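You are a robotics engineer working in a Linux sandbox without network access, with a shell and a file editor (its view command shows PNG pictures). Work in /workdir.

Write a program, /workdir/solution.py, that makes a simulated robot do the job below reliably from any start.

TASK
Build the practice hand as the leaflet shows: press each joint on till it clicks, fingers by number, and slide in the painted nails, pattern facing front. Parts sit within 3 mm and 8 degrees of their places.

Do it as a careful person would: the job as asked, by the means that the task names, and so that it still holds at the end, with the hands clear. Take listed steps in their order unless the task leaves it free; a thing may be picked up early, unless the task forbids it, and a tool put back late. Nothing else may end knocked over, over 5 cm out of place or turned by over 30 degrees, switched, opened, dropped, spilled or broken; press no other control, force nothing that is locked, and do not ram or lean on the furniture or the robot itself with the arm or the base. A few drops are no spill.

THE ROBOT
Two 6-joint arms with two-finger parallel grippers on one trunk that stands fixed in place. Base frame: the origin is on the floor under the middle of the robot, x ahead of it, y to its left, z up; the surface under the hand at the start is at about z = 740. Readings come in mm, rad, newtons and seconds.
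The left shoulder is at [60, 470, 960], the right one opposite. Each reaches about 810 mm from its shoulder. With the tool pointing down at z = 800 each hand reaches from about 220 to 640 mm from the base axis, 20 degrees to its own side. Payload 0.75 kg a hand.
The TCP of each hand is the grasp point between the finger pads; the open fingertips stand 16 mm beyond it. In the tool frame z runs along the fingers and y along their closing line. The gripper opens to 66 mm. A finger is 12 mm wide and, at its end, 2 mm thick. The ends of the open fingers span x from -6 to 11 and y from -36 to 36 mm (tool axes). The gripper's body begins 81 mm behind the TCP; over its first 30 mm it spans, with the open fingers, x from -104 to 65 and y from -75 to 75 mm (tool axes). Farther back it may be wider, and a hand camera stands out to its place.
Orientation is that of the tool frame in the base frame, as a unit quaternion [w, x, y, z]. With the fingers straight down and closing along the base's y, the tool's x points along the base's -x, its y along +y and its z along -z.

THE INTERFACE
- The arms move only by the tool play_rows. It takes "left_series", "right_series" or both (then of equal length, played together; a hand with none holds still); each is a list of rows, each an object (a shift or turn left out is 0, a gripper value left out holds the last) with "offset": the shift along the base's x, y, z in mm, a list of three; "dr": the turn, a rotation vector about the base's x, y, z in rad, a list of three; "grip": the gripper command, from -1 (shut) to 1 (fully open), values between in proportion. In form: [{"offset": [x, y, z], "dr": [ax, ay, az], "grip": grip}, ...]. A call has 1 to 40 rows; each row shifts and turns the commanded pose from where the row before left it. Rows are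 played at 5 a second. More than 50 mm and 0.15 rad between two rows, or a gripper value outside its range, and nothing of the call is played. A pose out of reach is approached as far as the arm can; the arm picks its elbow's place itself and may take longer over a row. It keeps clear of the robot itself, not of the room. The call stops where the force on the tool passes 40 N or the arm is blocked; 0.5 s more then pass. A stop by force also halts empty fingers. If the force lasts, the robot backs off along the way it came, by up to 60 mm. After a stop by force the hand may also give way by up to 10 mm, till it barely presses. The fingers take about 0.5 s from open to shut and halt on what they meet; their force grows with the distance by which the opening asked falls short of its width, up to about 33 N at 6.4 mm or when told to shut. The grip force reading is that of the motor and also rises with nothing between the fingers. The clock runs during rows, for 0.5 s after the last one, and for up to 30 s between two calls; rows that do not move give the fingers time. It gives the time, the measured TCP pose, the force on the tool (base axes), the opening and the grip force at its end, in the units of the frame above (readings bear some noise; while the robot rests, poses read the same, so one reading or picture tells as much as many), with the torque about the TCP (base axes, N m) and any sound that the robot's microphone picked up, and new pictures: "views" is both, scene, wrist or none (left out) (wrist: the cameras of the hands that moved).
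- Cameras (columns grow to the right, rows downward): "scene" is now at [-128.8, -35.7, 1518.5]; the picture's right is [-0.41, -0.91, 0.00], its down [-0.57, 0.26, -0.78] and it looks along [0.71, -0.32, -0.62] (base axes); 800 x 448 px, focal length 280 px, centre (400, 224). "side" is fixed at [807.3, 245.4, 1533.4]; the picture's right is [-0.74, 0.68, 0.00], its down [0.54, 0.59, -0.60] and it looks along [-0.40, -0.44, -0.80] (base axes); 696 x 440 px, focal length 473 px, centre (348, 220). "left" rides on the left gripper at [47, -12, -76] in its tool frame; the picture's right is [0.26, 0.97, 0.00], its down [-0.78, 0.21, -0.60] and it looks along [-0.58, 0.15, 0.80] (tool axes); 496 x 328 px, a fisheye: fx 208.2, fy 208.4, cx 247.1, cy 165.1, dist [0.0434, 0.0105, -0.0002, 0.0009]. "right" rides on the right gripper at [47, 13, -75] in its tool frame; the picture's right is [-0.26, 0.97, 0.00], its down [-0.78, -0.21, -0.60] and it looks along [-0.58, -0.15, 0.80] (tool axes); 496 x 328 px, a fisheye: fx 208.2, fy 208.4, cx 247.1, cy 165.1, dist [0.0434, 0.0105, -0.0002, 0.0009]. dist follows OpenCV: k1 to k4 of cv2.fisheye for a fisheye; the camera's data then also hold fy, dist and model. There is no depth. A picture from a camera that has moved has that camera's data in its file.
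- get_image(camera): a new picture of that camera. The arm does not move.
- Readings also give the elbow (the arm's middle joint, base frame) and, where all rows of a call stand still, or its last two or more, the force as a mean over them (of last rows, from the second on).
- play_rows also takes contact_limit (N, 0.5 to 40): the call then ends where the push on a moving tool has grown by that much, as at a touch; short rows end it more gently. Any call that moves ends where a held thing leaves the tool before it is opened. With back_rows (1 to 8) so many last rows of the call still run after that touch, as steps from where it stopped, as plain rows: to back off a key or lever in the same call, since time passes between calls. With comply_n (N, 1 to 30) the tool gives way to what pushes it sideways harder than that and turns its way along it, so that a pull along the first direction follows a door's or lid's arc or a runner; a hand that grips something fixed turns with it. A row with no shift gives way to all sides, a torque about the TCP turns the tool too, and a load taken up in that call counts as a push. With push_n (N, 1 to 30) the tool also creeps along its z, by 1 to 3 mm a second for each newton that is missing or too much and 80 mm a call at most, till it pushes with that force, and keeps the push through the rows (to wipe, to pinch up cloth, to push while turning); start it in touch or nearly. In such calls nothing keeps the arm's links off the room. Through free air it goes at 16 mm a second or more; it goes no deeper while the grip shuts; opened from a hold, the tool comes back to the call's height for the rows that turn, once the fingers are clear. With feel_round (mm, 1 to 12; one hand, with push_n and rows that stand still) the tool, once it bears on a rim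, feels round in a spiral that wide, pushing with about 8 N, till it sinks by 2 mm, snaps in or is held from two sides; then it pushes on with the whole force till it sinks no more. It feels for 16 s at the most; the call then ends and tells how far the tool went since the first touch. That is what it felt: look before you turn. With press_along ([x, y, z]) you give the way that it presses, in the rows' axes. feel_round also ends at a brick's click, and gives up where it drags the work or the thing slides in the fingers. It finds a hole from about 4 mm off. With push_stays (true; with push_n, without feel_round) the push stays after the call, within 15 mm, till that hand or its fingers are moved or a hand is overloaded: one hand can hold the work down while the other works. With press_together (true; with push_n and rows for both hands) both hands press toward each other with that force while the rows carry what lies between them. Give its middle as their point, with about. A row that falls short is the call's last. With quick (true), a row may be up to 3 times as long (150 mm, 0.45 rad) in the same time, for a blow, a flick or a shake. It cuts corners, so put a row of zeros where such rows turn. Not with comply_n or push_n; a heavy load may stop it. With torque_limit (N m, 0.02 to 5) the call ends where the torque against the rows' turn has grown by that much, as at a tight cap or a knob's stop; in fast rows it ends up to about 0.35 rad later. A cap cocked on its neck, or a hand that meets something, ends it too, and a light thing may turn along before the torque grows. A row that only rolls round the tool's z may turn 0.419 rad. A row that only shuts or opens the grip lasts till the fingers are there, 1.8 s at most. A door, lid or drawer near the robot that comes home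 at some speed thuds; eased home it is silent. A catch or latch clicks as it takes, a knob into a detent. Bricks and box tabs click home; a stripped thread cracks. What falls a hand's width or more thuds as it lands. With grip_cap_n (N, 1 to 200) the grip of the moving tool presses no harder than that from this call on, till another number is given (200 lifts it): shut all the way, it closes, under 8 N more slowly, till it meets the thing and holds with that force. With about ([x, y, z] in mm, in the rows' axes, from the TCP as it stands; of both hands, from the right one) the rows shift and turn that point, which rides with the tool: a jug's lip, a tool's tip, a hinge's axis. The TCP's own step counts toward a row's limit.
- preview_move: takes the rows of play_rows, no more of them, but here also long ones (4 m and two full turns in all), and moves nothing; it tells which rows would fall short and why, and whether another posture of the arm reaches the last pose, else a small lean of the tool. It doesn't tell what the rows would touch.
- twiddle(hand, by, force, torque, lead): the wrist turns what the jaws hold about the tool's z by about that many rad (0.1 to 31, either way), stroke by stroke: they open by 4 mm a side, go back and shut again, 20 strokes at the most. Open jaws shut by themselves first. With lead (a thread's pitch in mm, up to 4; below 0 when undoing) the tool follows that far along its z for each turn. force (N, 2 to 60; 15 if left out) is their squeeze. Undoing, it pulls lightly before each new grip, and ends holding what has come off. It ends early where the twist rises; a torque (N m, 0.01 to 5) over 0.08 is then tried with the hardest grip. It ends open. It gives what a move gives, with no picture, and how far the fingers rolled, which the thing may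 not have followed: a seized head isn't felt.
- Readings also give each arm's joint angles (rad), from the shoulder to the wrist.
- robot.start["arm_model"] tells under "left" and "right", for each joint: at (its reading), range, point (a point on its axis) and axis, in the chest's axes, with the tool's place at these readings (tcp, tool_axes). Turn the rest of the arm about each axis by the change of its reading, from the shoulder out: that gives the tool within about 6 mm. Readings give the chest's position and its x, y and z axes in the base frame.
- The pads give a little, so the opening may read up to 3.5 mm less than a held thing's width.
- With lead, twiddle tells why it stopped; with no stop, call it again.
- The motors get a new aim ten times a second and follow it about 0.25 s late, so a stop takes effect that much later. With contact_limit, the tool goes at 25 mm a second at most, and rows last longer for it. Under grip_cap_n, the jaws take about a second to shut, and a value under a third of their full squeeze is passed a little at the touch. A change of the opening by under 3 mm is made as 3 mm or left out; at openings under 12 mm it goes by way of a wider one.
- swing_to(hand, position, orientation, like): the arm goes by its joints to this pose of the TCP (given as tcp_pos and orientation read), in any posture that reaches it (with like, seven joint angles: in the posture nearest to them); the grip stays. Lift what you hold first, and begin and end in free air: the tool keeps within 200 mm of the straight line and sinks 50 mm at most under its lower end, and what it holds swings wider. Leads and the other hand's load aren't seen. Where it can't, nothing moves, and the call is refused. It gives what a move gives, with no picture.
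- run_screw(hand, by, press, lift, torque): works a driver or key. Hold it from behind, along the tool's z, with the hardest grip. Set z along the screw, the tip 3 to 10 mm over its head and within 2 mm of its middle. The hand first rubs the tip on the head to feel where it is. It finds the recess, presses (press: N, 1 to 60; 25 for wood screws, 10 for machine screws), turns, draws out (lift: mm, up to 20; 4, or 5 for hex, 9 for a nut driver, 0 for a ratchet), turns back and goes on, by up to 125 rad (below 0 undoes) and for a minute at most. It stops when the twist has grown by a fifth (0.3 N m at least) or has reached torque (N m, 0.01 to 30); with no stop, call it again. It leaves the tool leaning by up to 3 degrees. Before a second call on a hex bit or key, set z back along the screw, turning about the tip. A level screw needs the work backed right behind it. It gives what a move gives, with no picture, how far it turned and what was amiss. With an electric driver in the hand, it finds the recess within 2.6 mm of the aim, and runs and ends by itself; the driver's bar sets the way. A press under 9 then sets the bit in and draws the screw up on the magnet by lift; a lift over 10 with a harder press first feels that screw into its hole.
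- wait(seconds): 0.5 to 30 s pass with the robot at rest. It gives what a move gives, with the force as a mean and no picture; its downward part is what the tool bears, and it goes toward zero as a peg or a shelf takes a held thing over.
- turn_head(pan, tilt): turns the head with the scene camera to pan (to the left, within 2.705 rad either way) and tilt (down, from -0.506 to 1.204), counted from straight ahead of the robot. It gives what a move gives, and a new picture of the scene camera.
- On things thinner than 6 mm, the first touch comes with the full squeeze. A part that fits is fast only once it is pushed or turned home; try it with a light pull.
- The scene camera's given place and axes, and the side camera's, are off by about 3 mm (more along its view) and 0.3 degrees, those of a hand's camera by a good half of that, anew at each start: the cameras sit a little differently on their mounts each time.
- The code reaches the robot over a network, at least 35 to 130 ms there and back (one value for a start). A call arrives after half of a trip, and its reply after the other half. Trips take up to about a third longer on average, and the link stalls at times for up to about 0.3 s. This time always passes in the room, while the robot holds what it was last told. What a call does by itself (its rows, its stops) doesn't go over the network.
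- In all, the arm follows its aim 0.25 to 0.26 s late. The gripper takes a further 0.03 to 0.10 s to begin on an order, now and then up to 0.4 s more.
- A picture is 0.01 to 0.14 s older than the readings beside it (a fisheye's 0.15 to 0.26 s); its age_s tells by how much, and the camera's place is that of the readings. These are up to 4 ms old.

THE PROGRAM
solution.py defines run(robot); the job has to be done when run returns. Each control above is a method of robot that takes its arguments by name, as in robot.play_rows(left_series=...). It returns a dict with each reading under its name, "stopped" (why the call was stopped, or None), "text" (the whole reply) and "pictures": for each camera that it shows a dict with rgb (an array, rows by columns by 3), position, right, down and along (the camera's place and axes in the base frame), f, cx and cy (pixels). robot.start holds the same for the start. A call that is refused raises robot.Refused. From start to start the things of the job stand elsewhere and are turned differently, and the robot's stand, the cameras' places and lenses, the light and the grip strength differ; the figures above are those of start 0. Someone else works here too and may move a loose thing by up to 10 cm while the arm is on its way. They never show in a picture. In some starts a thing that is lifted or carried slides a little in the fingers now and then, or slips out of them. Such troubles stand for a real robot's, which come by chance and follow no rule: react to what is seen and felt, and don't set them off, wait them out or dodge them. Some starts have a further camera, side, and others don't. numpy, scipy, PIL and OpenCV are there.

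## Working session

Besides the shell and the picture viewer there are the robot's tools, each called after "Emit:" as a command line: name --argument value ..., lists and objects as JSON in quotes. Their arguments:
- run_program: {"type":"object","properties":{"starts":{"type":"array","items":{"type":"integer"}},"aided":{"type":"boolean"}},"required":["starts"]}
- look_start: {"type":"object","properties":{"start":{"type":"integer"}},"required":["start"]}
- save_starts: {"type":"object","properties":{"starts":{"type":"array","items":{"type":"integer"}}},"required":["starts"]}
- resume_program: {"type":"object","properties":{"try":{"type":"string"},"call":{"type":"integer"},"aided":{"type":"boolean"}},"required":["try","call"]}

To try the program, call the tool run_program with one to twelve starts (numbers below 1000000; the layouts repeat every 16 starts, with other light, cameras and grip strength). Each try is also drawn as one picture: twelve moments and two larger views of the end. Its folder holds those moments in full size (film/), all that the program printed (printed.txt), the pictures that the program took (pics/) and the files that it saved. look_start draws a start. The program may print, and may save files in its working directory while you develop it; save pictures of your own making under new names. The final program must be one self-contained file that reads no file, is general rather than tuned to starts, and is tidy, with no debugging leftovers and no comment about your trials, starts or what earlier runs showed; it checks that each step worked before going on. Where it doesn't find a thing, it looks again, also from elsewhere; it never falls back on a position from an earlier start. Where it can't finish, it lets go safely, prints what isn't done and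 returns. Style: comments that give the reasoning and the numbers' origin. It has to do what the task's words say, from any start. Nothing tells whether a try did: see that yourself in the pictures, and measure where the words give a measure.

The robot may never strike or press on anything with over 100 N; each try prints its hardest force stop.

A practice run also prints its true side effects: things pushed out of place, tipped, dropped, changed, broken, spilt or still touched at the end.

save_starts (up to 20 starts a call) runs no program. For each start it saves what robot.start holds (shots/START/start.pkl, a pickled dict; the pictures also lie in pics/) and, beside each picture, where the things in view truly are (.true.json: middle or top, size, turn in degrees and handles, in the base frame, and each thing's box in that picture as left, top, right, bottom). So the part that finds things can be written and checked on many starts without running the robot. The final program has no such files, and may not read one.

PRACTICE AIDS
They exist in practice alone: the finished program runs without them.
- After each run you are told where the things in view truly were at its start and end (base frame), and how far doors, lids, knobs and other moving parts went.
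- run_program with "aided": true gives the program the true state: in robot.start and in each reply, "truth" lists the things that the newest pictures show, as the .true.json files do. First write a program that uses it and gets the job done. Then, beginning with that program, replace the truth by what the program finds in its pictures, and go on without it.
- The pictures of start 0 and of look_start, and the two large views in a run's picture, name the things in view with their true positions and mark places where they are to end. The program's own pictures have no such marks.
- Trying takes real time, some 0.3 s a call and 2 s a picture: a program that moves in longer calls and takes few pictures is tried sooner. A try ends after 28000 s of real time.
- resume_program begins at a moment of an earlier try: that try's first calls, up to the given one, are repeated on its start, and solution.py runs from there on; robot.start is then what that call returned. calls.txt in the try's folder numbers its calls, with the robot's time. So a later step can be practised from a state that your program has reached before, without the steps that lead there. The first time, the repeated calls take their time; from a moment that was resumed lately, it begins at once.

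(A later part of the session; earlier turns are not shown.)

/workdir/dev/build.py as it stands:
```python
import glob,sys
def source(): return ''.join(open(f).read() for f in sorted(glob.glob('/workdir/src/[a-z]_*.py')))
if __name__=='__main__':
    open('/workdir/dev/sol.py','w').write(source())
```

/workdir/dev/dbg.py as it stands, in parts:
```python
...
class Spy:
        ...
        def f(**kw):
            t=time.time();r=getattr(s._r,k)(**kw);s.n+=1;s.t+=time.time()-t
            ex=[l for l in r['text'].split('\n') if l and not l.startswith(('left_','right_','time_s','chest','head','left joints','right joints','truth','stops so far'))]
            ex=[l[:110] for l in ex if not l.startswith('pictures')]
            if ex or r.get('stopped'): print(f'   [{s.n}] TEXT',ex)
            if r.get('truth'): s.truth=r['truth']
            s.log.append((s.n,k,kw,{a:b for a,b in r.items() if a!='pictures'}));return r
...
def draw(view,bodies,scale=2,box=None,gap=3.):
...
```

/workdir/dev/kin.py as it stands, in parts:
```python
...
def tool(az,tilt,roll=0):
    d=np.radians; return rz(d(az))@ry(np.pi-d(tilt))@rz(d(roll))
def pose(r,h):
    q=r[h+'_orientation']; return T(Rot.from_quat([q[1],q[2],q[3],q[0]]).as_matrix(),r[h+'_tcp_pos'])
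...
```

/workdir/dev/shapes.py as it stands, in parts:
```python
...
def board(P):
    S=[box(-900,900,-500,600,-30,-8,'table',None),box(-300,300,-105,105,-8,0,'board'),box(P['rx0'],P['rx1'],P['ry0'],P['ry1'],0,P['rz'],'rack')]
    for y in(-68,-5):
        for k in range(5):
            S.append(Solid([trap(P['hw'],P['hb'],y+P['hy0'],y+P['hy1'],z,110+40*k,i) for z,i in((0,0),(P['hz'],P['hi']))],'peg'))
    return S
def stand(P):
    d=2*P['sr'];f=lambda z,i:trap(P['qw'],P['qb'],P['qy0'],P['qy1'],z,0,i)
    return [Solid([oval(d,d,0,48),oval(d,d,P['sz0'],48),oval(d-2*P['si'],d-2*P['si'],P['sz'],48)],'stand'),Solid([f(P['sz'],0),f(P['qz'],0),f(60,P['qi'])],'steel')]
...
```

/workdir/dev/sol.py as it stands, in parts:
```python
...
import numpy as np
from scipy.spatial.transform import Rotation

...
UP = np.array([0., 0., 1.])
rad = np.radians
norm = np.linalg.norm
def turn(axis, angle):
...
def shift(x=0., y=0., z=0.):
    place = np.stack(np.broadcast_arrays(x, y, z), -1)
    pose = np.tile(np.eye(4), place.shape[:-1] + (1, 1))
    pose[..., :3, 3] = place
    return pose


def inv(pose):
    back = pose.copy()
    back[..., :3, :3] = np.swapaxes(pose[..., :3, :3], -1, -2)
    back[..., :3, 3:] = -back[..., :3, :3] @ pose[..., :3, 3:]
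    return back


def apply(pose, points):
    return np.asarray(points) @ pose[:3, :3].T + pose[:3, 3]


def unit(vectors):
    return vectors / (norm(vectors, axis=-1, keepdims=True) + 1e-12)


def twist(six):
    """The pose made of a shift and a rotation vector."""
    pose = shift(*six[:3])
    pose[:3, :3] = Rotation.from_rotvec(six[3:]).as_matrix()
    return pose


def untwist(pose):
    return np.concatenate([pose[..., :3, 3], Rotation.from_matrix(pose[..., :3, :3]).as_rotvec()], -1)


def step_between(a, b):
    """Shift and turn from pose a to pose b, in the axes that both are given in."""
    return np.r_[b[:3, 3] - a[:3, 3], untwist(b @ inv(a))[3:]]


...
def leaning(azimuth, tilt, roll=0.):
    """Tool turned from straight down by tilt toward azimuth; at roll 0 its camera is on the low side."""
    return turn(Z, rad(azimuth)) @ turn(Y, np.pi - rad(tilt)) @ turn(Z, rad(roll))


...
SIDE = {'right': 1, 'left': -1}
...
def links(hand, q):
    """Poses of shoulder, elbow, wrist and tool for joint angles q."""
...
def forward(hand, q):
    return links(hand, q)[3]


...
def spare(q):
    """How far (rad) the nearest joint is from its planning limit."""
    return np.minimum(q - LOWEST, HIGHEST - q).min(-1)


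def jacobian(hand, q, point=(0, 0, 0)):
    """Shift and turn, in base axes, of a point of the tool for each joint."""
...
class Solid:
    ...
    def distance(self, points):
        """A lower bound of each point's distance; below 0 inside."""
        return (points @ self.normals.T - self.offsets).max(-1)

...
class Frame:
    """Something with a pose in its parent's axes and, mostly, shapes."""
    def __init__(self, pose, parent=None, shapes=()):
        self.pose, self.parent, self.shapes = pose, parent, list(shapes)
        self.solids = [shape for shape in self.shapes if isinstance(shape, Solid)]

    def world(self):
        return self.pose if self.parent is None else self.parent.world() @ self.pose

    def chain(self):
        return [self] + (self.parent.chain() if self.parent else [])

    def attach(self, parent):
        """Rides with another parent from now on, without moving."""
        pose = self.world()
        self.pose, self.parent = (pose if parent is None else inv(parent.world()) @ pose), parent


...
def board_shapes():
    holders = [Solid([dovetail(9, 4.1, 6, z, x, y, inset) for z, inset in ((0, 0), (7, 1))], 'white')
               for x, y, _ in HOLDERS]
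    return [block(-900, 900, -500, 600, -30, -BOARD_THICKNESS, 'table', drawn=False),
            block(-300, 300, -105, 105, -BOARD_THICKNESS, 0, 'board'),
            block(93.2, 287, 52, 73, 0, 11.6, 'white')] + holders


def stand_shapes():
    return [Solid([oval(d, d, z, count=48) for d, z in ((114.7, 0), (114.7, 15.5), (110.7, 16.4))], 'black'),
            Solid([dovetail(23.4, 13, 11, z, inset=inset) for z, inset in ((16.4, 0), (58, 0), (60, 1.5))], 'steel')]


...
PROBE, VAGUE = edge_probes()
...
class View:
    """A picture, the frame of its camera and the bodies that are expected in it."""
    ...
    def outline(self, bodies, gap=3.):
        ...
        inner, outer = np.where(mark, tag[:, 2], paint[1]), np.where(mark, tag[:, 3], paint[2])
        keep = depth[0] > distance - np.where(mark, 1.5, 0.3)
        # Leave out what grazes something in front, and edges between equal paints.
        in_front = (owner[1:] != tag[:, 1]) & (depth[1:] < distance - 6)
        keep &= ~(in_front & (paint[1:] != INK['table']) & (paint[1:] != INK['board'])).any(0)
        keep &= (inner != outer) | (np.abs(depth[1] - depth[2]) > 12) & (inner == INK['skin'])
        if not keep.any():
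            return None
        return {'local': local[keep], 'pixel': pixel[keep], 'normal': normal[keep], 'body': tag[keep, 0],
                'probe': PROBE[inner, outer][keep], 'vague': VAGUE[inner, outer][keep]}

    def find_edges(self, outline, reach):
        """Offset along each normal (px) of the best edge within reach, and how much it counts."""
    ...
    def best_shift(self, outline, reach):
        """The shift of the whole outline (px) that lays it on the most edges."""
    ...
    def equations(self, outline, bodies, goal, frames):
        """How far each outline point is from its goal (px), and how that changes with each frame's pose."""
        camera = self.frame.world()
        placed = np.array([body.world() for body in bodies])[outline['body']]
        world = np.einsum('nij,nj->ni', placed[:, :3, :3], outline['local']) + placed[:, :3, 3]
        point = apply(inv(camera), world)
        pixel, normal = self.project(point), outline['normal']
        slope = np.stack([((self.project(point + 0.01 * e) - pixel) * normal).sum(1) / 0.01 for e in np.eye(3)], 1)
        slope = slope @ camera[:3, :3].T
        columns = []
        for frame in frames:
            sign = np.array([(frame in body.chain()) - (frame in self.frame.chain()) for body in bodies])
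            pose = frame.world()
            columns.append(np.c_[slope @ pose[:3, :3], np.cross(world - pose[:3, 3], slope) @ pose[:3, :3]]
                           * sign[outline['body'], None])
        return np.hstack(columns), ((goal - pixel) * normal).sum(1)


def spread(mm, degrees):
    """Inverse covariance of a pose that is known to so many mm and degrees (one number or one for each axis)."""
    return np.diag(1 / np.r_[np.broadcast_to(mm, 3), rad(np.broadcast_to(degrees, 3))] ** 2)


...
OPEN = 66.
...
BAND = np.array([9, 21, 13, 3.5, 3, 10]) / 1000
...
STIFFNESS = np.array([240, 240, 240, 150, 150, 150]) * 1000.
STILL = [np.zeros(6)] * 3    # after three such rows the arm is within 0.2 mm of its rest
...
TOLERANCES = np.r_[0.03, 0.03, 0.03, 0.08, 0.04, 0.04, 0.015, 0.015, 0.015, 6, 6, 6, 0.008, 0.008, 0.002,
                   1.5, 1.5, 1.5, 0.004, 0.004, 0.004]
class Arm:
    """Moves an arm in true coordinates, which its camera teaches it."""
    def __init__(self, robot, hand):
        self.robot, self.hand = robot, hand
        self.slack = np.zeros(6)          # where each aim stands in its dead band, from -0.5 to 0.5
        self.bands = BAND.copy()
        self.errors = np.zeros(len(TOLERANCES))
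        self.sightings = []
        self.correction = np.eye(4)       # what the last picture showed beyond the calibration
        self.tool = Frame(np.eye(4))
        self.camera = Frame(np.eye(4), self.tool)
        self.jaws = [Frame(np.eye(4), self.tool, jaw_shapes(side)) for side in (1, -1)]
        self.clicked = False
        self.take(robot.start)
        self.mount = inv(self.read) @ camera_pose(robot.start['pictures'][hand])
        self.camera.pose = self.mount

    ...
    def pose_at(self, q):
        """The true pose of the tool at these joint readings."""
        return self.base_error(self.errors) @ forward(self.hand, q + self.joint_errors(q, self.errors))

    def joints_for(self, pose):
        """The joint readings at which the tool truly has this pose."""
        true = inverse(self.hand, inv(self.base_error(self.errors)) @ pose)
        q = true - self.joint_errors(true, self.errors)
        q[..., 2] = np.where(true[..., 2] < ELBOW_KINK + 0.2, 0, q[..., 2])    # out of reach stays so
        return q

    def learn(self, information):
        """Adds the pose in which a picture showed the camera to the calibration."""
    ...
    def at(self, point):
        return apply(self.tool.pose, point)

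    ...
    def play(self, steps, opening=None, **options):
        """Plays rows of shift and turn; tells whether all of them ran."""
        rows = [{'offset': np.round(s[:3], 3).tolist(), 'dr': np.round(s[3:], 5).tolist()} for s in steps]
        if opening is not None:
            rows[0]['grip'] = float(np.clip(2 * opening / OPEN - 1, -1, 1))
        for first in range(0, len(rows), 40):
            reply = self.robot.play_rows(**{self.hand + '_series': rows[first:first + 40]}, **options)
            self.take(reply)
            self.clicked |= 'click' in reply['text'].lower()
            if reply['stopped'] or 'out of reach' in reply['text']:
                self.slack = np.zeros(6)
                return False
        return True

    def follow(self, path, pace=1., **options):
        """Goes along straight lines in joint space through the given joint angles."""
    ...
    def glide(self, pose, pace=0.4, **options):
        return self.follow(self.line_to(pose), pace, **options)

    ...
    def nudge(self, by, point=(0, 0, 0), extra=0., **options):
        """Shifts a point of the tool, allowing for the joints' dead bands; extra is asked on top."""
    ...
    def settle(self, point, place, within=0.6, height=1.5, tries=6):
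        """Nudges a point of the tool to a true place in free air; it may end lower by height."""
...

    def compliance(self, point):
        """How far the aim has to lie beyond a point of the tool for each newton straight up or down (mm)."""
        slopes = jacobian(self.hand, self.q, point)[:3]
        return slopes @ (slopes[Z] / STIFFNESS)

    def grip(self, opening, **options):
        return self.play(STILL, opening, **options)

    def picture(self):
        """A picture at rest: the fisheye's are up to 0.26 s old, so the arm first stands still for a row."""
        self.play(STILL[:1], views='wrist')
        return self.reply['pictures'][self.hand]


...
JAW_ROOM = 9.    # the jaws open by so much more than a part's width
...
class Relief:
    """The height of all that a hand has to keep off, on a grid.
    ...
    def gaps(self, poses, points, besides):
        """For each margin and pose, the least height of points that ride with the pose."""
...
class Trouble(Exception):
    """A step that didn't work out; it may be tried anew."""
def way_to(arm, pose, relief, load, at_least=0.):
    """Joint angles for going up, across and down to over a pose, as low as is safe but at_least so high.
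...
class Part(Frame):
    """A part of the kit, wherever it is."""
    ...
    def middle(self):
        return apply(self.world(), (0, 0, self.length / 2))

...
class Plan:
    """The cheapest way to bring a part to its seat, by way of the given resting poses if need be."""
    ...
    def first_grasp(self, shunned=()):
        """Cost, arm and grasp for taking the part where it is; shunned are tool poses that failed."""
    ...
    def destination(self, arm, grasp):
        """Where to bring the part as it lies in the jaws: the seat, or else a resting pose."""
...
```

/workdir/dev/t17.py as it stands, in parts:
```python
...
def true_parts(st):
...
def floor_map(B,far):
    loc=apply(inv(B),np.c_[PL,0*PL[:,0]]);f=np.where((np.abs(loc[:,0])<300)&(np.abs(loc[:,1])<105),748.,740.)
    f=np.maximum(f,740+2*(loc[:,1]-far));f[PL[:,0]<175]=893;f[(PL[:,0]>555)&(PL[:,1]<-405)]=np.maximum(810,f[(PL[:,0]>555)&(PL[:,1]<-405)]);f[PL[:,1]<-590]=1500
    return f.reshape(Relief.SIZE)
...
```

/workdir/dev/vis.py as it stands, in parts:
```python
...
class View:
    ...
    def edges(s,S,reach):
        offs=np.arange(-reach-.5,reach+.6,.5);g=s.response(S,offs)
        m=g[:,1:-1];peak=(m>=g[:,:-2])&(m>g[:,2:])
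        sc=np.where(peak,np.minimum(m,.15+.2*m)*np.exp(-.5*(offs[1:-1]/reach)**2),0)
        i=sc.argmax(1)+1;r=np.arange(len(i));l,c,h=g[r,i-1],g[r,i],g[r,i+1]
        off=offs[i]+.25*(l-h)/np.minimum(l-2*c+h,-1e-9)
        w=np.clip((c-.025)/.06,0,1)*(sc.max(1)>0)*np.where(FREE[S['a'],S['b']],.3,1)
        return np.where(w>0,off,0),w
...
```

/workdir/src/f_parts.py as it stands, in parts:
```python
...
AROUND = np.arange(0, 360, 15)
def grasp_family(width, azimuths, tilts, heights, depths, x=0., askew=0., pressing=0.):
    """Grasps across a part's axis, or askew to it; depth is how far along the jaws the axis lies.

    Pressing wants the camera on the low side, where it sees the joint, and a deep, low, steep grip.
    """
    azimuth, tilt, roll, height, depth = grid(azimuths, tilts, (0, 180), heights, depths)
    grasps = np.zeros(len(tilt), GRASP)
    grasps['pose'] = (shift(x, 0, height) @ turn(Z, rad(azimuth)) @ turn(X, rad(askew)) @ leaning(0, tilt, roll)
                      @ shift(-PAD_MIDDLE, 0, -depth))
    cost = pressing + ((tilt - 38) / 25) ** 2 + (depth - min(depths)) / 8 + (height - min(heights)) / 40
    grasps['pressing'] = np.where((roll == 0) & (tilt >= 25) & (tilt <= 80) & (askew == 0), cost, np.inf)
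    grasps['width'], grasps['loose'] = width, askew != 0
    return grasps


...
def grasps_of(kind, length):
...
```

View /workdir/start0/pics/000_scene.png

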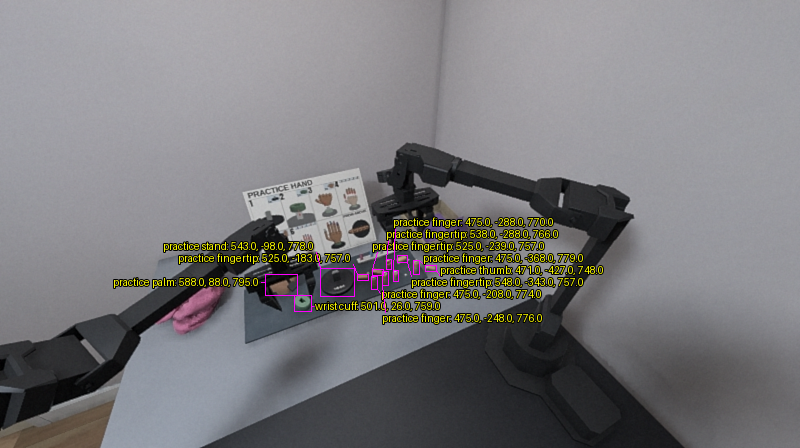

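View /workdir/start0/pics/000_side.png

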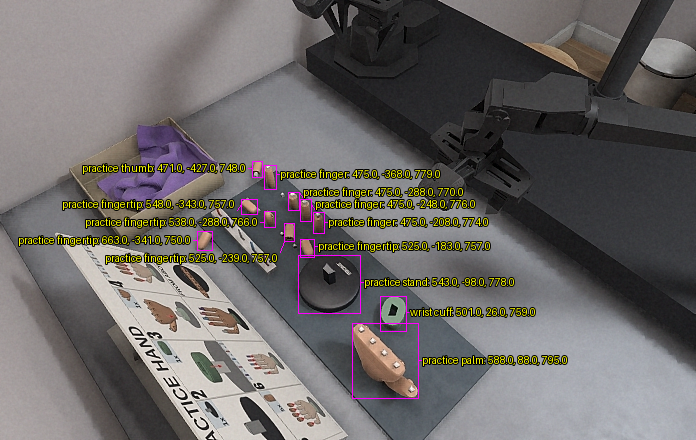

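```bash
cd /workdir; python - <<'E'
import re
p='src/c_vision.py';s=open(p).read()
s=s.replace("""        return {'local': local[keep], 'pixel': pixel[keep], 'normal': normal[keep], 'body': tag[keep, 0],
                'probe': PROBE[inner, outer][keep], 'vague': VAGUE[inner, outer][keep]}
""","""        own = owner[1:] == tag[:, 1]
        outward = np.where(own[0] == own[1], np.sign(depth[1] - depth[2]), own[1] * 2 - 1) * ~mark
        found = {'local': local, 'pixel': pixel, 'normal': normal, 'body': tag[:, 0], 'outward': outward,
                 'probe': PROBE[inner, outer], 'vague': VAGUE[inner, outer]}
        return {name: values[keep] for name, values in found.items()}
""")
s=s.replace("""        return np.hstack(columns), ((goal - pixel) * normal).sum(1)
""","""        columns.append(np.eye(len(bodies))[outline['body']] * outline['outward'][:, None])
        return np.hstack(columns), ((goal - pixel) * normal).sum(1)
""")
s=s.replace('''"""How far each outline point is from its goal (px), and how that changes with each frame's pose."""''','''"""How each outline point moves with each frame's pose and each body's swelling; how far its goal is (px)."""''')
a=s.index('def spread(');
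s=s[:a]+'''def spread(mm, degrees, axes=np.eye(4)):
    """Inverse covariance of a pose that is known to so many mm and degrees (one number or one for each axis).

    With axes, the pose itself, the numbers count in its parent's axes instead of its own.
    """
    turned = np.kron(np.eye(2), axes[:3, :3])
    return turned.T @ np.diag(1 / np.r_[np.broadcast_to(mm, 3), rad(np.broadcast_to(degrees, 3))] ** 2) @ turned


class Fit:
    """Moves frames till the outlines of bodies lie on the edges in the views.

    free gives each frame that may move the inverse covariance of its present pose. Blur makes
    a body look some 0.3 px wider or narrower; that is fitted too, or it would pass for distance.
    """

    def __init__(self, views, bodies, free, reaches=(5, 3, 2), search=0):
        self.frames, self.bodies = list(free), list(bodies)
        before = [frame.pose.copy() for frame in self.frames]
        prior = block_diag(*free.values(), np.eye(len(bodies)) / 0.3 ** 2)
        self.swelling = np.zeros(len(bodies))
        for stage, reach in enumerate(reaches):
            matches = []
            for view in views:
                outline = view.outline(self.bodies)
                if outline:
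                    if search and not stage:
                        outline['pixel'] += view.best_shift(outline, search)
                    offset, weight = view.find_edges(outline, reach)
                    matches.append((view, outline, outline['pixel'] + outline['normal'] * offset[:, None], weight))
            for k in range(5):
                self.normal = prior.copy()
                pull = -prior @ np.concatenate([untwist(inv(b) @ f.pose) for b, f in zip(before, self.frames)]
                                               + [self.swelling])
                scale = max(0.45, 0.3 * reach * 0.7 ** k)    # px; wider misses count less and less
                self.hits, self.tried = np.zeros((2, len(self.bodies)))
                for view, outline, goal, weight in matches:
                    slopes, miss = view.equations(outline, self.bodies, goal, self.frames)
                    miss -= self.swelling[outline['body']] * outline['outward']
                    trust = weight / (2 * scale) ** 2 / (1 + (miss / scale) ** 2 * bool(k or stage))
                    self.normal += (slopes.T * trust) @ slopes
                    pull += slopes.T @ (trust * miss)
                    sure = ~outline['vague']
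                    np.add.at(self.tried, outline['body'], sure)
                    np.add.at(self.hits, outline['body'], sure & (weight > 0) & (np.abs(miss) < 0.9))
                change = np.linalg.solve(self.normal, pull)
                self.swelling += change[6 * len(free):]
                for frame, six in zip(self.frames, change[:6 * len(free)].reshape(-1, 6)):
                    frame.pose = frame.pose @ twist(six)

    def share(self, body=None):
        """The part of a body's outline (or of all) that lies on edges."""
        pick = slice(None) if body is None else self.bodies.index(body)
        return np.sum(self.hits[pick]) / max(np.sum(self.tried[pick]), 1)

    def information(self, frame):
        i = 6 * self.frames.index(frame)
        return np.linalg.inv(np.linalg.inv(self.normal)[i:i + 6, i:i + 6])
'''
open(p,'w').write(s)
p='src/a_math.py';s=open(p).read()
s=s.replace("from scipy.spatial","from scipy.linalg import block_diag\nfrom scipy.spatial");open(p,'w').write(s)

p='src/d_arm.py';s=open(p).read()
a=s.index('    def compliance(');b=s.index('    def grip(')
s=s[:a]+'''    def bear(self, point, by, force, **options):
        """Aims so that a point of the tool goes on by a short way and, if it is held up, presses with a force.

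        The joints are springs of about 2 mm a newton in all, so the aim lies far beyond the tool. Each
        gets the lag that its share of the force takes; a plain shift would press askew by 35 degrees.
        """
        slopes, band = jacobian(self.hand, self.q, point), self.band(self.q)
        if self.aim is None:
            self.aim = self.q + self.slack * band
        turned = np.linalg.solve(slopes, np.r_[by, 0, 0, 0])
        self.slack = np.clip(600 * turned / max(norm(by), 1e-6), -0.5, 0.5)
        aim = self.q + turned + self.slack * band + np.asarray(force) @ slopes[:3] / STIFFNESS
        poses = forward(self.hand, np.linspace(self.aim, aim, int(np.abs(aim - self.aim).max() / 0.012) + 2))
        if self.play([step_between(a, b) for a, b in zip(poses, poses[1:])] + STILL, **options):
            self.aim = aim
        return self.aim is not None

'''+s[b:]
s=s.replace("""        rows = [{'offset'""","""        if np.any(steps):
            self.aim = None
        rows = [{'offset'""")
s=s.replace("""                self.slack = np.zeros(6)
                return False""","""                self.slack, self.aim = np.zeros(6), None
                return False""")
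s=s.replace("""        self.bands = BAND.copy()
""","""        self.aim = None                   # the joints' aims, while the tool bears on something
        self.bands = BAND.copy()
""")
open(p,'w').write(s)
E
cat > src/h_hands.py <<'E'


# ---------------------------------------------------------------- taking, putting down and pressing on

PARKED = np.array([0., -0.55, 2.1, 0., 1.4, 0.])    # folded, straight ahead of the shoulder
LOOKING_HEIGHT = 35.


class Hands(Bench):
    """What the hands do with one part."""

    def travel(self, arm, pose, at_least=0.):
        """Goes to over a pose; the other arm first gets out of the way."""
        for other in self.arms:
            if other is not arm and np.abs(other.q - PARKED).max() > 0.2:
                self.go(other, other.pose_at(PARKED))
        self.go(arm, pose, at_least)

    def go(self, arm, pose, at_least=0.):
        held = self.held(arm)
        load = apply(held.pose, held.cloud(4)) if held else np.zeros((0, 3))
        path = way_to(arm, pose, self.relief(held), load, at_least)
        if path and not arm.follow(path):
            raise Trouble('the %s hand was stopped on its way' % arm.hand)

    def pick(self, part, arm, grasp):
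        width = grasp['width'][0]
        self.travel(arm, part.world() @ grasp['pose'][0], LOOKING_HEIGHT)
        if arm.width < OPEN - 5:
            arm.grip(OPEN)
        self.look(arm, {part: spread((2, 2, 0.7), (3, 3, 5), part.world())})
        goal = part.world() @ grasp['pose'][0]
        arm.glide(shift(z=12) @ goal, opening=width + JAW_ROOM)
        arm.settle((0, 0, 0), goal[:3, 3] + 12 * UP, 1, 3)
        arm.nudge(goal[:3, 3] - arm.at((0, 0, 0)))
        note('at grasp', step_between(goal, arm.tool.pose), arm.force)
        arm.grip(0)
        note('gripped', arm.width, step_between(goal, arm.tool.pose), arm.force)
        if abs(arm.width - width) > 4:
            raise Trouble('the jaws missed the %s' % part.name)
        part.attach(arm.tool)
        # The jaws bring the part to their middle.
        pad = apply(grasp['pose'][0], (0, 0, 0))
        part.pose = shift(y=-apply(part.pose, pad)[Y]) @ part.pose
        arm.glide(shift(z=20) @ arm.tool.pose)

    def press(self, part, arm, parent, seat, entry):
        """seat is the part's pose on its parent; entry is how far it slides."""
        def goal(height):
            return parent.world() @ seat @ shift(z=height) @ inv(part.pose)

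        self.travel(arm, goal(entry + 7))
        arm.glide(goal(entry + 7))
        before = part.pose.copy()
        for _ in range(3):
            part.pose = before
            self.look(arm, {part: spread((1, 0.4, 1), (4, 5, 4), part.pose), parent: spread(0.4, 0.7)})
            miss = step_between(part.world(), goal(entry + 7) @ part.pose)
            note('miss', miss, 'in hand', untwist(inv(before) @ part.pose))
            if norm(miss[:3]) < 4 and norm(miss[3:]) < rad(2):
                break
            arm.glide(goal(entry + 7))
        foot = part.pose[:3, 3]

        def height():
            return apply(inv(parent.world() @ seat), arm.at(foot))

        arm.settle(foot, apply(parent.world() @ seat, (0, 0, entry + 3)))
        note('settled', height(), arm.force)
        arm.clicked = False
        arm.nudge(apply(parent.world() @ seat, (0, 0, entry - 4)) - arm.at(foot), foot)
        note('entered', height(), arm.force)
        force = 0
        while force < 36 and not arm.clicked:
            was = height()[Z]
            if was > entry - 2 and force > 4:
                break
            if not arm.bear(foot, -UP * np.clip(was, 1, 6), -UP * force):
                break
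            note('bear', force, height(), arm.force, arm.reply['%s_wrist_torque' % arm.hand])
            if was - height()[Z] < 1.5:
                force += 3
        arm.bear(foot, 0 * UP, 0 * UP)
        note('eased', height(), arm.force)
        return arm.clicked

    def release(self, part, arm, parent):
        part.attach(parent)
        arm.grip(arm.width + JAW_ROOM + 3)
        arm.glide(shift(z=25) @ arm.tool.pose)
E
cat > src/g_bench.py <<'E'


# ---------------------------------------------------------------- what is on the bench

def note(*things):
    print('  ', *[np.round(t, 1) if np.size(t) != 6 else np.round(t * np.r_[1, 1, 1, 57.3, 57.3, 57.3], 1) if not isinstance(t, str) else t
                  for t in things] if False else [t if isinstance(t, str) else np.round(np.array(t) * ([1, 1, 1, 57.3, 57.3, 57.3] if np.size(t) == 6 else 1), 1) for t in things])


class Bench:
    """The arms, the kit and what else stands near it, as far as they have been seen."""

    def __init__(self, robot):
        self.robot = robot
        self.arms = [Arm(robot, hand) for hand in SIDE]
        self.board = Frame(np.eye(4), None, board_shapes())
        self.stand = Frame(np.eye(4), self.board, stand_shapes())
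        self.parts = []
        self.floor = None

    def held(self, arm):
        return next((part for part in self.parts if part.parent is arm.tool), None)

    def landmarks(self):
        return [self.board, self.stand] + [part for part in self.parts if part.fixed]

    def relief(self, without=None):
        bodies = [body for body in [self.board, self.stand] + self.parts if body is not without]
        return Relief(self.floor, [apply(body.world(), body.cloud(1.2)) for body in bodies])

    def view(self, arm):
        return View(arm.picture(), arm.camera, [self.board, self.stand] + self.parts + arm.jaws)

    def look(self, arm, free={}):
        """Takes a picture and fits the tool's pose to it, and that of the free bodies."""
        view, before, known = self.view(arm), arm.tool.pose, len(arm.sightings)
        if known:
            free = {arm.tool: spread(6, 2) if known < 6 else spread(1.5, 0.5), **free}
            bodies = self.landmarks() + [body for body in free if body in self.parts and not body.fixed]
            fit = Fit([view], bodies, free, *(((8, 5, 3, 2), 16) if known < 6 else ((6, 4, 3, 2), 0)))
        else:
            # Before its first picture the wrist may be some 4 degrees off, more than one fit can find.
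            fits = []
            for roll, spin in ((0, 0), (1, 0), (-1, 0), (0, 1), (0, -1), (1, -1), (-1, 1)):
                arm.tool.pose = arm.pose_at(arm.q + [0, 0, 0, 0.07 * roll, 0, 0.07 * spin])
                fits.append((Fit([view], self.landmarks(), {arm.tool: spread(12, 4)}, (10, 6, 4, 2), 30), arm.tool.pose))
                if fits[-1][0].share() > 0.75:
                    break
            fit, arm.tool.pose = max(fits, key=lambda pair: pair[0].hits.sum())
        self.seen(arm, view, fit, before)
        if fit.share() > 0.5:
            arm.learn(fit.information(arm.tool))
        else:
            arm.tool.pose = before
        return view, fit

    def seen(self, *a):
        pass
E
python - <<'E'
p='/workdir/src/b_shapes.py';s=open(p).read()
s=s.replace("""        self.solids = [shape for shape in self.shapes if isinstance(shape, Solid)]
""","""        self.solids = [shape for shape in self.shapes if isinstance(shape, Solid)]
        self.clouds = {}

    def cloud(self, pitch):
        \"\"\"Points on its solids, leaving out those as large as the board.\"\"\"
        if pitch not in self.clouds:
            self.clouds[pitch] = np.vstack([solid.cloud(pitch) for solid in self.solids if solid.radius < 250])
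        return self.clouds[pitch]
""");open(p,'w').write(s)
E
cat > dev/rig.py <<'E'
from dbg import *
from t17 import true_parts,floor_map
import sol
def aimed(arm,point,dist,az,tilt,roll=0):
    R=leaning(az,tilt,roll);d=unit(np.array([-.3,-.12*SIDE[arm.hand],.95]))
    return shift(*(np.array(point)-apply(R,arm.mount[:3,3]+dist*d)))@R
class Rig(Hands):
    k=0;save=True
    def seen(s,arm,view,fit,before):
        s.k+=1
        note('look %d %s share'%(s.k,arm.hand),' '.join('%s %d/%d(%.1f)'%(getattr(b,'name','fix'),h,t,w) for b,h,t,w in zip(fit.bodies,fit.hits,fit.tried,fit.swelling) if t),step_between(before,arm.tool.pose))
        if s.save: cv2.imwrite('ov%03d.png'%s.k,draw(view,fit.bodies))
    def from_truth(s,st):
        s.board.pose=shift(543,-98 if st%16==0 else -48,748)@turn(Z,rad(-90));s.parts=true_parts(st)
        if st==4: s.parts.append(Part('tip',0,shift(511,-362,750)@turn(Z,rad(59))@turn(X,rad(90))@shift(z=-18)))
        s.floor=floor_map(s.board.pose,max(170,max(p.middle()[0] for p in s.parts)-543+25))
    def tour(s,arm):
        T={'right':((520,-150,260,10,5,0),(530,-120,240,60,25,0),(540,-250,220,-20,15,0),(520,-200,230,100,25,0),(560,-200,220,30,35,0),(500,-260,230,20,10,-120),(530,-60,230,30,40,0),(520,-220,220,60,10,100)),
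           'left':((520,60,260,-10,5,0),(530,20,260,-60,25,0),(540,100,240,20,15,0),(520,60,250,-100,25,0),(560,0,240,-30,35,0),(520,100,250,-20,10,120),(530,-60,250,-45,50,0),(520,80,240,-60,10,-100))}
        for x,y,dist,az,tilt,roll in T[arm.hand]:
            M=aimed(arm,(x,y,750),dist,az,tilt,roll)
            if spare(arm.joints_for(M))<0: print('LIMIT',x,y);continue
            s.travel(arm,M);s.look(arm)
        print(arm.errors/TOLERANCES)
    def dump(s,name='state'):
        r=s.robot;s.call=r.n
        for a in s.arms+[s]: a.robot=None
        pickle.dump(s,open(name+'.pkl','wb'));print('saved',name,'at call',r.n)
        for a in s.arms+[s]: a.robot=r
        pickle.dump(r.log,open('log.pkl','wb'))
    def get(s,kind,n=0):
        return [p for p in s.parts if p.kind==kind and p.number==n]
    def truth(s,arm=None):
        r=s.robot.get_image(camera='scene')
        return r.get('truth')
def resume(robot,path):
    robot=Spy(robot);s=pickle.load(open('/workdir/runs/'+path,'rb'));robot.n=s.call
    for a in s.arms+[s]: a.robot=robot
    return s
E
cat > solution.py <<'E'
import sys; sys.path.insert(0,'/workdir/dev')
from rig import *
def run(robot):
    w=Rig(Spy(robot));w.from_truth(4);R,L=w.arms
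    w.tour(R);w.tour(L);w.dump('cal')
    cuff=w.get('cuff')[0];seat=shift(z=16.4)
    plan=Plan(w.arms,cuff,w.stand.world()@seat,np.array([shift(390,40,740)@turn(Z,a) for a in rad(np.arange(0,360,15))]),w.relief(cuff))
    c,arm,g=plan.first_grasp();print(c,arm.hand,g['width'],np.allclose(plan.destination(arm,g),plan.seat))
    w.pick(cuff,arm,g);w.dump('picked')
    print(w.press(cuff,arm,w.stand,seat,43.6));w.release(cuff,arm,w.stand);w.look(arm,{cuff:spread(2,3)});note(untwist(cuff.pose));w.dump('cuff')
E
python dev/build.py; python -c "
import sys;sys.path.insert(0,'dev')
from rig import *
print(forward('right',PARKED)[:3,3],[m[:3,3] for m in links('right',PARKED)])"
```

```text
[ 291.82 -470.   1057.19] [array([  60., -470.,  960.]), array([ -46.13, -470.  , 1246.9 ]), array([ 253.81, -470.  , 1253.14]), array([ 291.82, -470.  , 1057.19])]
```

Emit:
run_program --starts '[4]' --aided true

```text
start 4: the program crashed; ended at 80 s after 33 calls; force stops 0; side effects: none; picture: runs/020_start4/film.png
truly, at the start (base frame, mm): wrist cuff middle [499.0, 63.0, 759.0], turned 16.0 degrees; painted nail middle [605.0, -238.0, 769.0], turned -90.0 degrees; painted nail middle [605.0, -318.0, 769.0], turned -90.0 degrees; painted nail middle [605.0, -198.0, 769.0], turned -90.0 degrees; painted nail middle [605.0, -158.0, 769.0], turned -90.0 degrees; painted nail middle [605.0, -278.0, 769.0], turned -90.0 degrees; practice palm middle [588.0, 138.0, 795.0], turned -90.0 degrees; practice thumb middle [377.0, -273.0, 748.0], turned -173.0 degrees; practice fingertip middle [538.0, -158.0, 766.0], turned -90.0 degrees; practice finger middle [475.0, -158.0, 774.0], turned -90.0 degrees; practice fingertip middle [573.0, -209.0, 757.0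], turned -146.0 degrees; practice finger middle [457.0, -321.0, 756.0], turned -19.0 degrees; practice fingertip middle [538.0, -238.0, 766.0], turned -90.0 degrees; practice finger middle [475.0, -198.0, 776.0], turned -90.0 degrees; practice fingertip middle [678.0, -248.0, 749.0], turned 14.0 degrees; practice finger middle [475.0, -238.0, 770.0], turned -90.0 degrees
truly, at the end (base frame, mm): wrist cuff middle [531.0, 124.0, 759.0], turned 18.0 degrees; painted nail middle [605.0, -158.0, 769.0], turned -90.0 degrees; practice palm middle [588.0, 138.0, 795.0], turned -90.0 degrees; practice thumb middle [377.0, -273.0, 748.0], turned -173.0 degrees; practice fingertip middle [538.0, -158.0, 766.0], turned -90.0 degrees; practice finger middle [475.0, -158.0, 774.0], turned -90.0 degrees; practice fingertip middle [573.0, -209.0, 757.0], turned -146.0 degrees; practice finger middle [457.0, -321.0, 756.0], turned -19.0 degrees; practice fingertip middle [538.0, -238.0, 766.0], turned -90.0 degrees; practice finger middle [475.0, -198.0, 776.0], turned -90.0 degrees; practice fingertip middle [678.0, -248.0, 749.0], turned 14.0 degrees; practice finger middle [475.0, -238.0, 770.0], turned -90.0 degrees; practice fingertip middle [511.0, -362.0, 750.0], turned 59.0 degrees; practice stand middle [543.0, -48.0, 778.0], turned -90.0 degrees; practice work board middle [543.0, -48.0, 753.0], turned -90.0 degrees; practice leaflet middle [775.0, 13.0, 873.0], turned -89.0 degrees
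   look 1 right share fix 138/172(-0.2) fix 59/61(0.0) [-1.7 -1.  -3.6 -2.6 -1.3 -0.6]
   look 2 right share fix 106/124(-0.2) fix 70/90(-0.1) [ 3.3 -1.5 -0.6  0.5 -0.3 -0.1]
   look 3 right share fix 136/176(-0.3) fix 34/35(0.1) [-0.3 -1.   0.   0.  -0.  -0.1]
   look 4 right share fix 150/175(0.0) fix 55/66(0.0) [ 0.8 -2.5  1.9  0.3  0.   0.1]
LIMIT 560 -200
   look 5 right share fix 146/178(-0.0) fix 8/8(-0.1) [-0.1  0.6  0.7  0.3 -0.6  0.1]
LIMIT 530 -60
   look 6 right share fix 147/166(-0.2) fix 36/38(-0.0) [-1.3  2.1 -0.3 -0.1 -0.3 -0. ]
[ 0.15  0.32 -0.42 -0.42  0.42  0.46 -0.29 -0.3   0.03 -0.41  0.37 -0.52 -0.77 -0.92  0.01 -0.33 -1.22 -0.79 -0.44 -0.38 -0.18]
   look 7 left share fix 76/79(-0.0) fix 60/60(-0.0) [-0.4  6.1  0.6 -2.3  4.2 -1.2]
   look 8 left share fix 67/82(-0.1) fix 67/91(-0.2) [ 1.   0.9  0.1 -0.5  0.1  0.3]
   look 9 left share fix 52/55(-0.2) fix 77/103(-0.0) [ 1.8  0.7  0.5 -0.2  0.1  0.1]
   look 10 left share fix 73/84(-0.2) fix 66/81(-0.1) [ 1.4  0.9  0.9 -0.2  0.4  0. ]
   look 11 left share fix 70/71(-0.0) fix 74/96(-0.0) [-0.4  0.6 -0.3 -0.1 -0.2  0.1]
   look 12 left share fix 67/67(-0.2) fix 47/47(-0.1) [ 1.  -0.3 -0.4 -0.   0.1 -0. ]
LIMIT 530 -60
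   look 13 left share fix 48/52(-0.1) fix 70/90(0.0) [-0.4 -0.1 -0.  -0.1  0.   0. ]
[-0.9  -0.18  0.18  1.11  0.6  -0.93  0.02 -0.04 -0.22  0.96  0.75 -0.28 -0.29 -0.37  0.06 -0.26 -0.46 -0.03 -0.42 -0.2   0.01]
saved cal at call 28
2.864429655410044 left [41.6] False
   look 14 left share fix 38/38(-0.1) fix 41/68(-0.0) cuff 2/125(0.0) [ 0.1  0.1 -0.1  0.2 -0.  -0.1]
   at grasp [0.  0.9 0.  0.2 0.3 0.2] [-5.   6.6  1.9]
   gripped 0.0 [ 1.3  0.2  0.4 -0.  -0.3  0.4] [-2.4  4.   0.9]
Traceback (most recent call last):
  File "solution.py", line 9, in run
    w.pick(cuff,arm,g);w.dump('picked')
    ~~~~~~^^^^^^^^^^^^
  File "/workdir/dev/sol.py", line 1184, in pick
    raise Trouble('the jaws missed the %s' % part.name)
sol.Trouble: the jaws missed the cuff
```

```bash
cd /workdir; python - <<'E'
p='src/f_parts.py';s=open(p).read()
s=s.replace("""    cost = pressing + ((tilt - 38) / 25) ** 2 + (depth - min(depths)) / 8 + (height - min(heights)) / 40
    grasps['pressing'] = np.where((roll == 0) & (tilt >= 25) & (tilt <= 80) & (askew == 0), cost, np.inf)
""","""    cost = pressing + ((tilt - 25) / 40) ** 2 + roll * tilt / 3000 + (depth - min(depths)) / 8 + (height - min(heights)) / 40
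    grasps['pressing'] = np.where((tilt <= 80) & (askew == 0), cost, np.inf)
""");open(p,'w').write(s)
p='src/h_hands.py';s=open(p).read()
s=s.replace("""        self.look(arm, {part: spread((2, 2, 0.7), (3, 3, 5), part.world())})
""","""        view, fit = self.look(arm, {part: spread((2, 2, 0.7), (3, 3, 5), part.world())})
        if fit.share(part) < 0.5:
            raise Trouble('the %s is not where it was' % part.name)
""")
s=s.replace("""    def press(self""","""    def put_down(self, part, arm, place):
        self.travel(arm, place @ inv(part.pose), 20)
        before = part.pose
        self.look(arm, {part: spread((1, 0.4, 1), (4, 5, 4), part.pose)})
        note('in hand', untwist(inv(before) @ part.pose))
        goal = place @ inv(part.pose)
        arm.glide(shift(z=8) @ goal)
        arm.nudge(goal[:3, 3] - arm.at((0, 0, 0)) - 0.5 * UP)
        note('put', step_between(place, part.world()), arm.force)
        self.release(part, arm, None)
        part.pose = place

    def mount(self, part, parent, seat, entry):
        relief = self.relief(part)
        plan = Plan(self.arms, part, parent.world() @ seat, self.rests(part, relief), relief)
        for _ in range(4):
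            cost, arm, grasp = plan.first_grasp()
            note(part.name, arm.hand, cost, describe(part.world() @ grasp['pose'][0]), grasp['pose'][0][:3, 3])
            self.pick(part, arm, grasp)
            place = plan.destination(arm, grasp)
            if place is plan.seat:
                break
            self.put_down(part, arm, place)
        clicked = self.press(part, arm, parent, seat, entry)
        self.release(part, arm, parent)
        note('clicked', clicked, untwist(inv(seat) @ part.pose))
        if clicked:
            part.pose, part.fixed = seat, True
        return clicked

    def rests(self, part, relief):
        spots = [(x, y) for x in (345, 390) for y in (40, -60, -160, -260)
                 if relief.gaps(shift(x, y, 741)[None], np.zeros((1, 3)), [20])[0, 0] > 0]
        return np.array([shift(x, y, 740) @ turn(Z, a) @ m for x, y in spots for a in rad(AROUND) for m in part.rests()])

    def press(self""")
open(p,'w').write(s)
p='src/g_bench.py';s=open(p).read()
a=s.index('def note');b=s.index('class Bench')
s=s[:a]+'''def note(*things):
    print(' ', *[t if isinstance(t, str) else np.round(np.array(t) * ([1, 1, 1, 57.3, 57.3, 57.3] if np.size(t) == 6 else 1), 1) for t in things])


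def describe(M):
    z = M[:3, 2]
    return 'az%d t%d%s%s' % (np.degrees(np.arctan2(z[1], z[0])), np.degrees(np.arccos(np.clip(-z[2], -1, 1))) + .5, 'H' if M[2, 0] > 0.05 else '', 's' if abs(M[2, 1]) > .1 else '')


'''+s[b:];open(p,'w').write(s)
E
cat >> dev/rig.py <<'E'
KIND={'cuff':'cuff','palm':'palm','fingertip':'tip','finger':'finger','thumb':'finger','nail':'nail'}
def true_pose(t):
    return shift(*t['centre'])@turn(Z,rad(t['yaw']))@turn(X,rad(t['tilt']))@shift(15.6 if 'palm' in t['name'] else 0,0,-t['size'][2]/2)
def all_truth(w):
    T=[]
    for c in ('scene','side'):
        try: T+=w.robot.get_image(camera=c).get('truth') or []
        except w.robot.Refused: pass
    return list({(t['name'],tuple(t['centre'])):t for t in T}.values())
def refind(w,part):
    T=[t for t in all_truth(w) if KIND.get(t['name'].split()[-1])==part.kind and abs(t['size'][2]-part.length)<2.5]
    T=[t for t in T if all(norm(p.middle()-t['centre'])>8 for p in w.parts if p is not part)]
    t=min(T,key=lambda t:norm(part.middle()-t['centre']));part.parent=None;part.pose=true_pose(t);print('refound',t['centre'],t['yaw'],t['tilt'])
def show_truth(w,*names):
    for t in all_truth(w):
        if any(n in t['name'] for n in names) and (t['centre'][2]>772 or 'stand' in t['name'] or 'cuff' in t['name']) and abs(t['centre'][1]+48)<90: print('  T',t['name'],t['centre'],t['yaw'],t['tilt'])
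def mount(w,part,*a):
    for _ in range(2):
        try: return w.mount(part,*a)
        except Trouble as e:
            print('TROUBLE',e)
            if 'not where' not in str(e): raise
            w.go(w.arms[0],w.arms[0].pose_at(PARKED));w.go(w.arms[1],w.arms[1].pose_at(PARKED));refind(w,part)
E
cat > solution.py <<'E'
import sys; sys.path.insert(0,'/workdir/dev')
from rig import *
def run(robot):
    w=resume(robot,'020_start4/cal.pkl');R,L=w.arms
    for p in w.parts: p.grasps=grasps_of(p.kind,p.length)
    cuff=w.get('cuff')[0]
    ok=mount(w,cuff,w.stand,shift(z=16.4),43.6);show_truth(w,'cuff','stand');w.dump('cuff')
E
python dev/build.py
```

```text
(no output)
```

Emit:
resume_program --try "020_start4" --call 28 --aided true

```text
start 4: the program ran to its end; ended at 179 s after 62 calls; force stops 0; side effects: none; picture: runs/021_start4/film.png
truly, at the start (base frame, mm): wrist cuff middle [499.0, 63.0, 759.0], turned 16.0 degrees; painted nail middle [605.0, -238.0, 769.0], turned -90.0 degrees; painted nail middle [605.0, -318.0, 769.0], turned -90.0 degrees; painted nail middle [605.0, -198.0, 769.0], turned -90.0 degrees; painted nail middle [605.0, -158.0, 769.0], turned -90.0 degrees; painted nail middle [605.0, -278.0, 769.0], turned -90.0 degrees; practice palm middle [588.0, 138.0, 795.0], turned -90.0 degrees; practice thumb middle [377.0, -273.0, 748.0], turned -173.0 degrees; practice fingertip middle [538.0, -158.0, 766.0], turned -90.0 degrees; practice finger middle [475.0, -158.0, 774.0], turned -90.0 degrees; practice fingertip middle [573.0, -209.0, 757.0], turned -146.0 degrees; practice finger middle [457.0, -321.0, 756.0], turned -19.0 degrees; practice fingertip middle [538.0, -238.0, 766.0], turned -90.0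 degrees; practice finger middle [475.0, -198.0, 776.0], turned -90.0 degrees; practice fingertip middle [678.0, -248.0, 749.0], turned 14.0 degrees; practice finger middle [475.0, -238.0, 770.0], turned -90.0 degrees
truly, at the end (base frame, mm): wrist cuff middle [536.0, -55.0, 777.0], turned -95.0 degrees; painted nail middle [604.0, -198.0, 769.0], turned -90.0 degrees; painted nail middle [604.0, -158.0, 769.0], turned -90.0 degrees; painted nail middle [604.0, -278.0, 769.0], turned -90.0 degrees; practice palm middle [587.0, 137.0, 795.0], turned -90.0 degrees; practice thumb middle [377.0, -273.0, 748.0], turned -173.0 degrees; practice fingertip middle [537.0, -158.0, 766.0], turned -90.0 degrees; practice finger middle [474.0, -158.0, 774.0], turned -90.0 degrees; practice fingertip middle [572.0, -209.0, 757.0], turned -146.0 degrees; practice finger middle [457.0, -321.0, 756.0], turned -19.0 degrees; practice fingertip middle [537.0, -238.0, 766.0], turned -90.0 degrees; practice finger middle [474.0, -198.0, 776.0], turned -90.0 degrees; practice fingertip middle [678.0, -248.0, 749.0], turned 14.0 degrees; practice finger middle [474.0, -238.0, 770.0], turned -90.0 degrees; practice fingertip middle [511.0, -362.0, 750.0], turned 61.0 degrees; practice stand middle [536.0, -55.0, 778.0], turned -92.0 degrees
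   0.  21.7]
  look 14 left share fix 37/37(-0.0) fix 43/68(-0.1) cuff 4/128(-0.0) [ 0.2  0.5  0.   0.1 -0.  -0.1]
TROUBLE the cuff is not where it was
   [33] TEXT ['taken']
   [34] TEXT ['taken']
refound [531.0, 124.0, 759.0] 18.0 0
  cuff left 2.9 az18 t30 [-1.   0.  21.7]
  look 15 left share fix 35/35(-0.1) fix 13/20(-0.0) cuff 79/125(0.0) [ 0.3  0.2  0.4 -0.1  0.1 -0.1]
  at grasp [ 1.3 -0.3  1.4 -0.4 -0.9  0.3] [ 1.  -1.2  1.4]
  gripped 40.4 [ 1.3 -0.1  1.2 -0.4 -0.9  0.3] [-2.2  0.8  4.5]
  look 16 left share fix 28/29(0.0) fix 19/21(-0.1) cuff 28/138(-0.0) [ 0.  -0.2 -0.1  0.3  0.2 -0.1]
  in hand [-0.1 -0.1 -0.4  1.1 -2.   0.1]
  put [ 3.1 -2.6  6.  -1.1 -1.2  0.4] [ 0.1 -0.1  7.7]
  cuff right 0.4 az149 t37 [ 2.  -0.  21.5]
  look 17 right share fix 32/32(0.0) cuff 104/120(0.0) [-0.9  0.3  1.  -0.3  0.2 -0. ]
  at grasp [-0.3 -0.1  2.2  0.2 -0.8 -0.1] [ 1.3 -0.2  1.7]
  gripped 40.4 [-1.3 -0.4  2.2  0.4 -0.5  0.2] [-2.1 -4.1  3.7]
  look 18 right share fix 37/37(-0.2) fix 78/102(0.2) cuff 119/123(0.0) [ 0.6  1.3  0.1 -0.1  0.2  0.2]
  miss [ 1.2  0.3  3.8  0.7 -1.4 -1.3] in hand [-0.5 -0.1 -0.  -0.3  0.   0.9]
  look 19 right share fix 35/35(-0.1) fix 76/100(0.1) cuff 122/124(0.0) [-0.  -0.   0.4  0.   0.  -0. ]
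  miss [-1.3  0.5 -1.4 -0.2  0.1  0. ] in hand [-0.6 -0.  -0.3 -0.2 -0.   0.9]
  settled [ 0.7  0.  47. ] [-7.9 -3.2  0.3]
  entered [-0.3  1.8 42.8] [1.6 0.3 1.2]
  bear 0 [-0.9  1.7 41.4] [ 1.5 -1.6  8.5] [-0.3  0.3  0. ]
  bear 3 [-1.   1.9 41.4] [-0.9 -3.4 13.2] [-0.3  0.4  0. ]
  bear 6 [-0.8  1.7 41.4] [-1.7 -4.2 13. ] [-0.3  0.3  0.1]
  bear 9 [-0.8  1.8 41.4] [-5.  -5.6 15.7] [-0.3  0.2 -0. ]
  bear 12 [-1.   1.8 40.8] [-0.2 -1.3 17.8] [-0.3  0.2 -0. ]
  bear 15 [ 4.2 -4.  13.5] [7.8 5.5 2.3] [-0.  0.  0.]
  bear 15 [ 6.2 -6.7  1.2] [ 5.8  2.6 12.6] [-0.   0.2  0.1]
  bear 15 [ 6.1 -6.5  1.1] [ 4.9  2.9 14.8] [-0.3  0.3  0. ]
  bear 18 [ 6.  -6.5  1.4] [ 5.2  1.8 18. ] [-0.2  0.2  0.1]
  bear 21 [ 5.8 -6.3  1.2] [ 3.7  2.  22.1] [-0.2  0.   0.1]
  bear 24 [ 5.5 -5.8  0.8] [ 5.9  3.5 24.8] [-0.2 -0.1  0.1]
  bear 27 [ 5.2 -5.8  0.6] [ 5.2  2.1 26.1] [-0.2  0.   0.2]
  bear 30 [ 5.  -6.2  0.4] [ 8.8  1.9 30.1] [-0.   0.1  0.6]
  bear 33 [ 4.6 -6.   0. ] [ 8.1  2.3 32.8] [-0.   0.1  0.7]
  eased [ 5.2 -6.2  0.4] [ 3.7  1.  -2.2]
  clicked 0 [ 5.2 -6.2  0.4  0.9  9.7 -5.8]
   [89] TEXT ['taken']
   [90] TEXT ['taken']
  T wrist cuff [536.0, -55.0, 777.0] -95.0 0
  T practice stand [536.0, -55.0, 778.0] -92.0 0
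saved cuff at call 90
```

```bash
cd /workdir; cat tools/mont.py | head -30; python -c "
import sys;sys.path.insert(0,'tools')
import cv2,numpy as np
I=[cv2.resize(cv2.imread(f'runs/021_start4/ov0{k}.png'),None,fx=.75,fy=.75,interpolation=cv2.INTER_AREA) for k in (15,16,17,19)]
cv2.imwrite('v/a.png',np.vstack([np.hstack(I[:2]),np.hstack(I[2:])]))"
```

```text
import sys,cv2,numpy as np
def mont(files,out,cols=2,scale=1.0,crop=None,label=True):
    ims=[]
    for f in files:
        im=cv2.imread(f) if isinstance(f,str) else f
        if crop: im=im[crop[1]:crop[3],crop[0]:crop[2]]
        im=cv2.resize(im,None,fx=scale,fy=scale,interpolation=cv2.INTER_CUBIC)
        if label and isinstance(f,str): cv2.putText(im,f[-28:],(2,12),0,0.4,(0,255,255),1)
        ims.append(im)
    h=max(i.shape[0] for i in ims);w=max(i.shape[1] for i in ims)
    rows=(len(ims)+cols-1)//cols
    M=np.zeros((rows*h,cols*w,3),np.uint8)
    for k,i in enumerate(ims): M[k//cols*h:k//cols*h+i.shape[0],k%cols*w:k%cols*w+i.shape[1]]=i
    cv2.imwrite(out,M)
if __name__=='__main__':
    import argparse
    p=argparse.ArgumentParser();p.add_argument('out');p.add_argument('files',nargs='+');p.add_argument('-c',type=int,default=2);p.add_argument('-s',type=float,default=1);p.add_argument('--crop',type=int,nargs=4)
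    a=p.parse_args();mont(a.files,a.out,a.c,a.s,a.crop)
```

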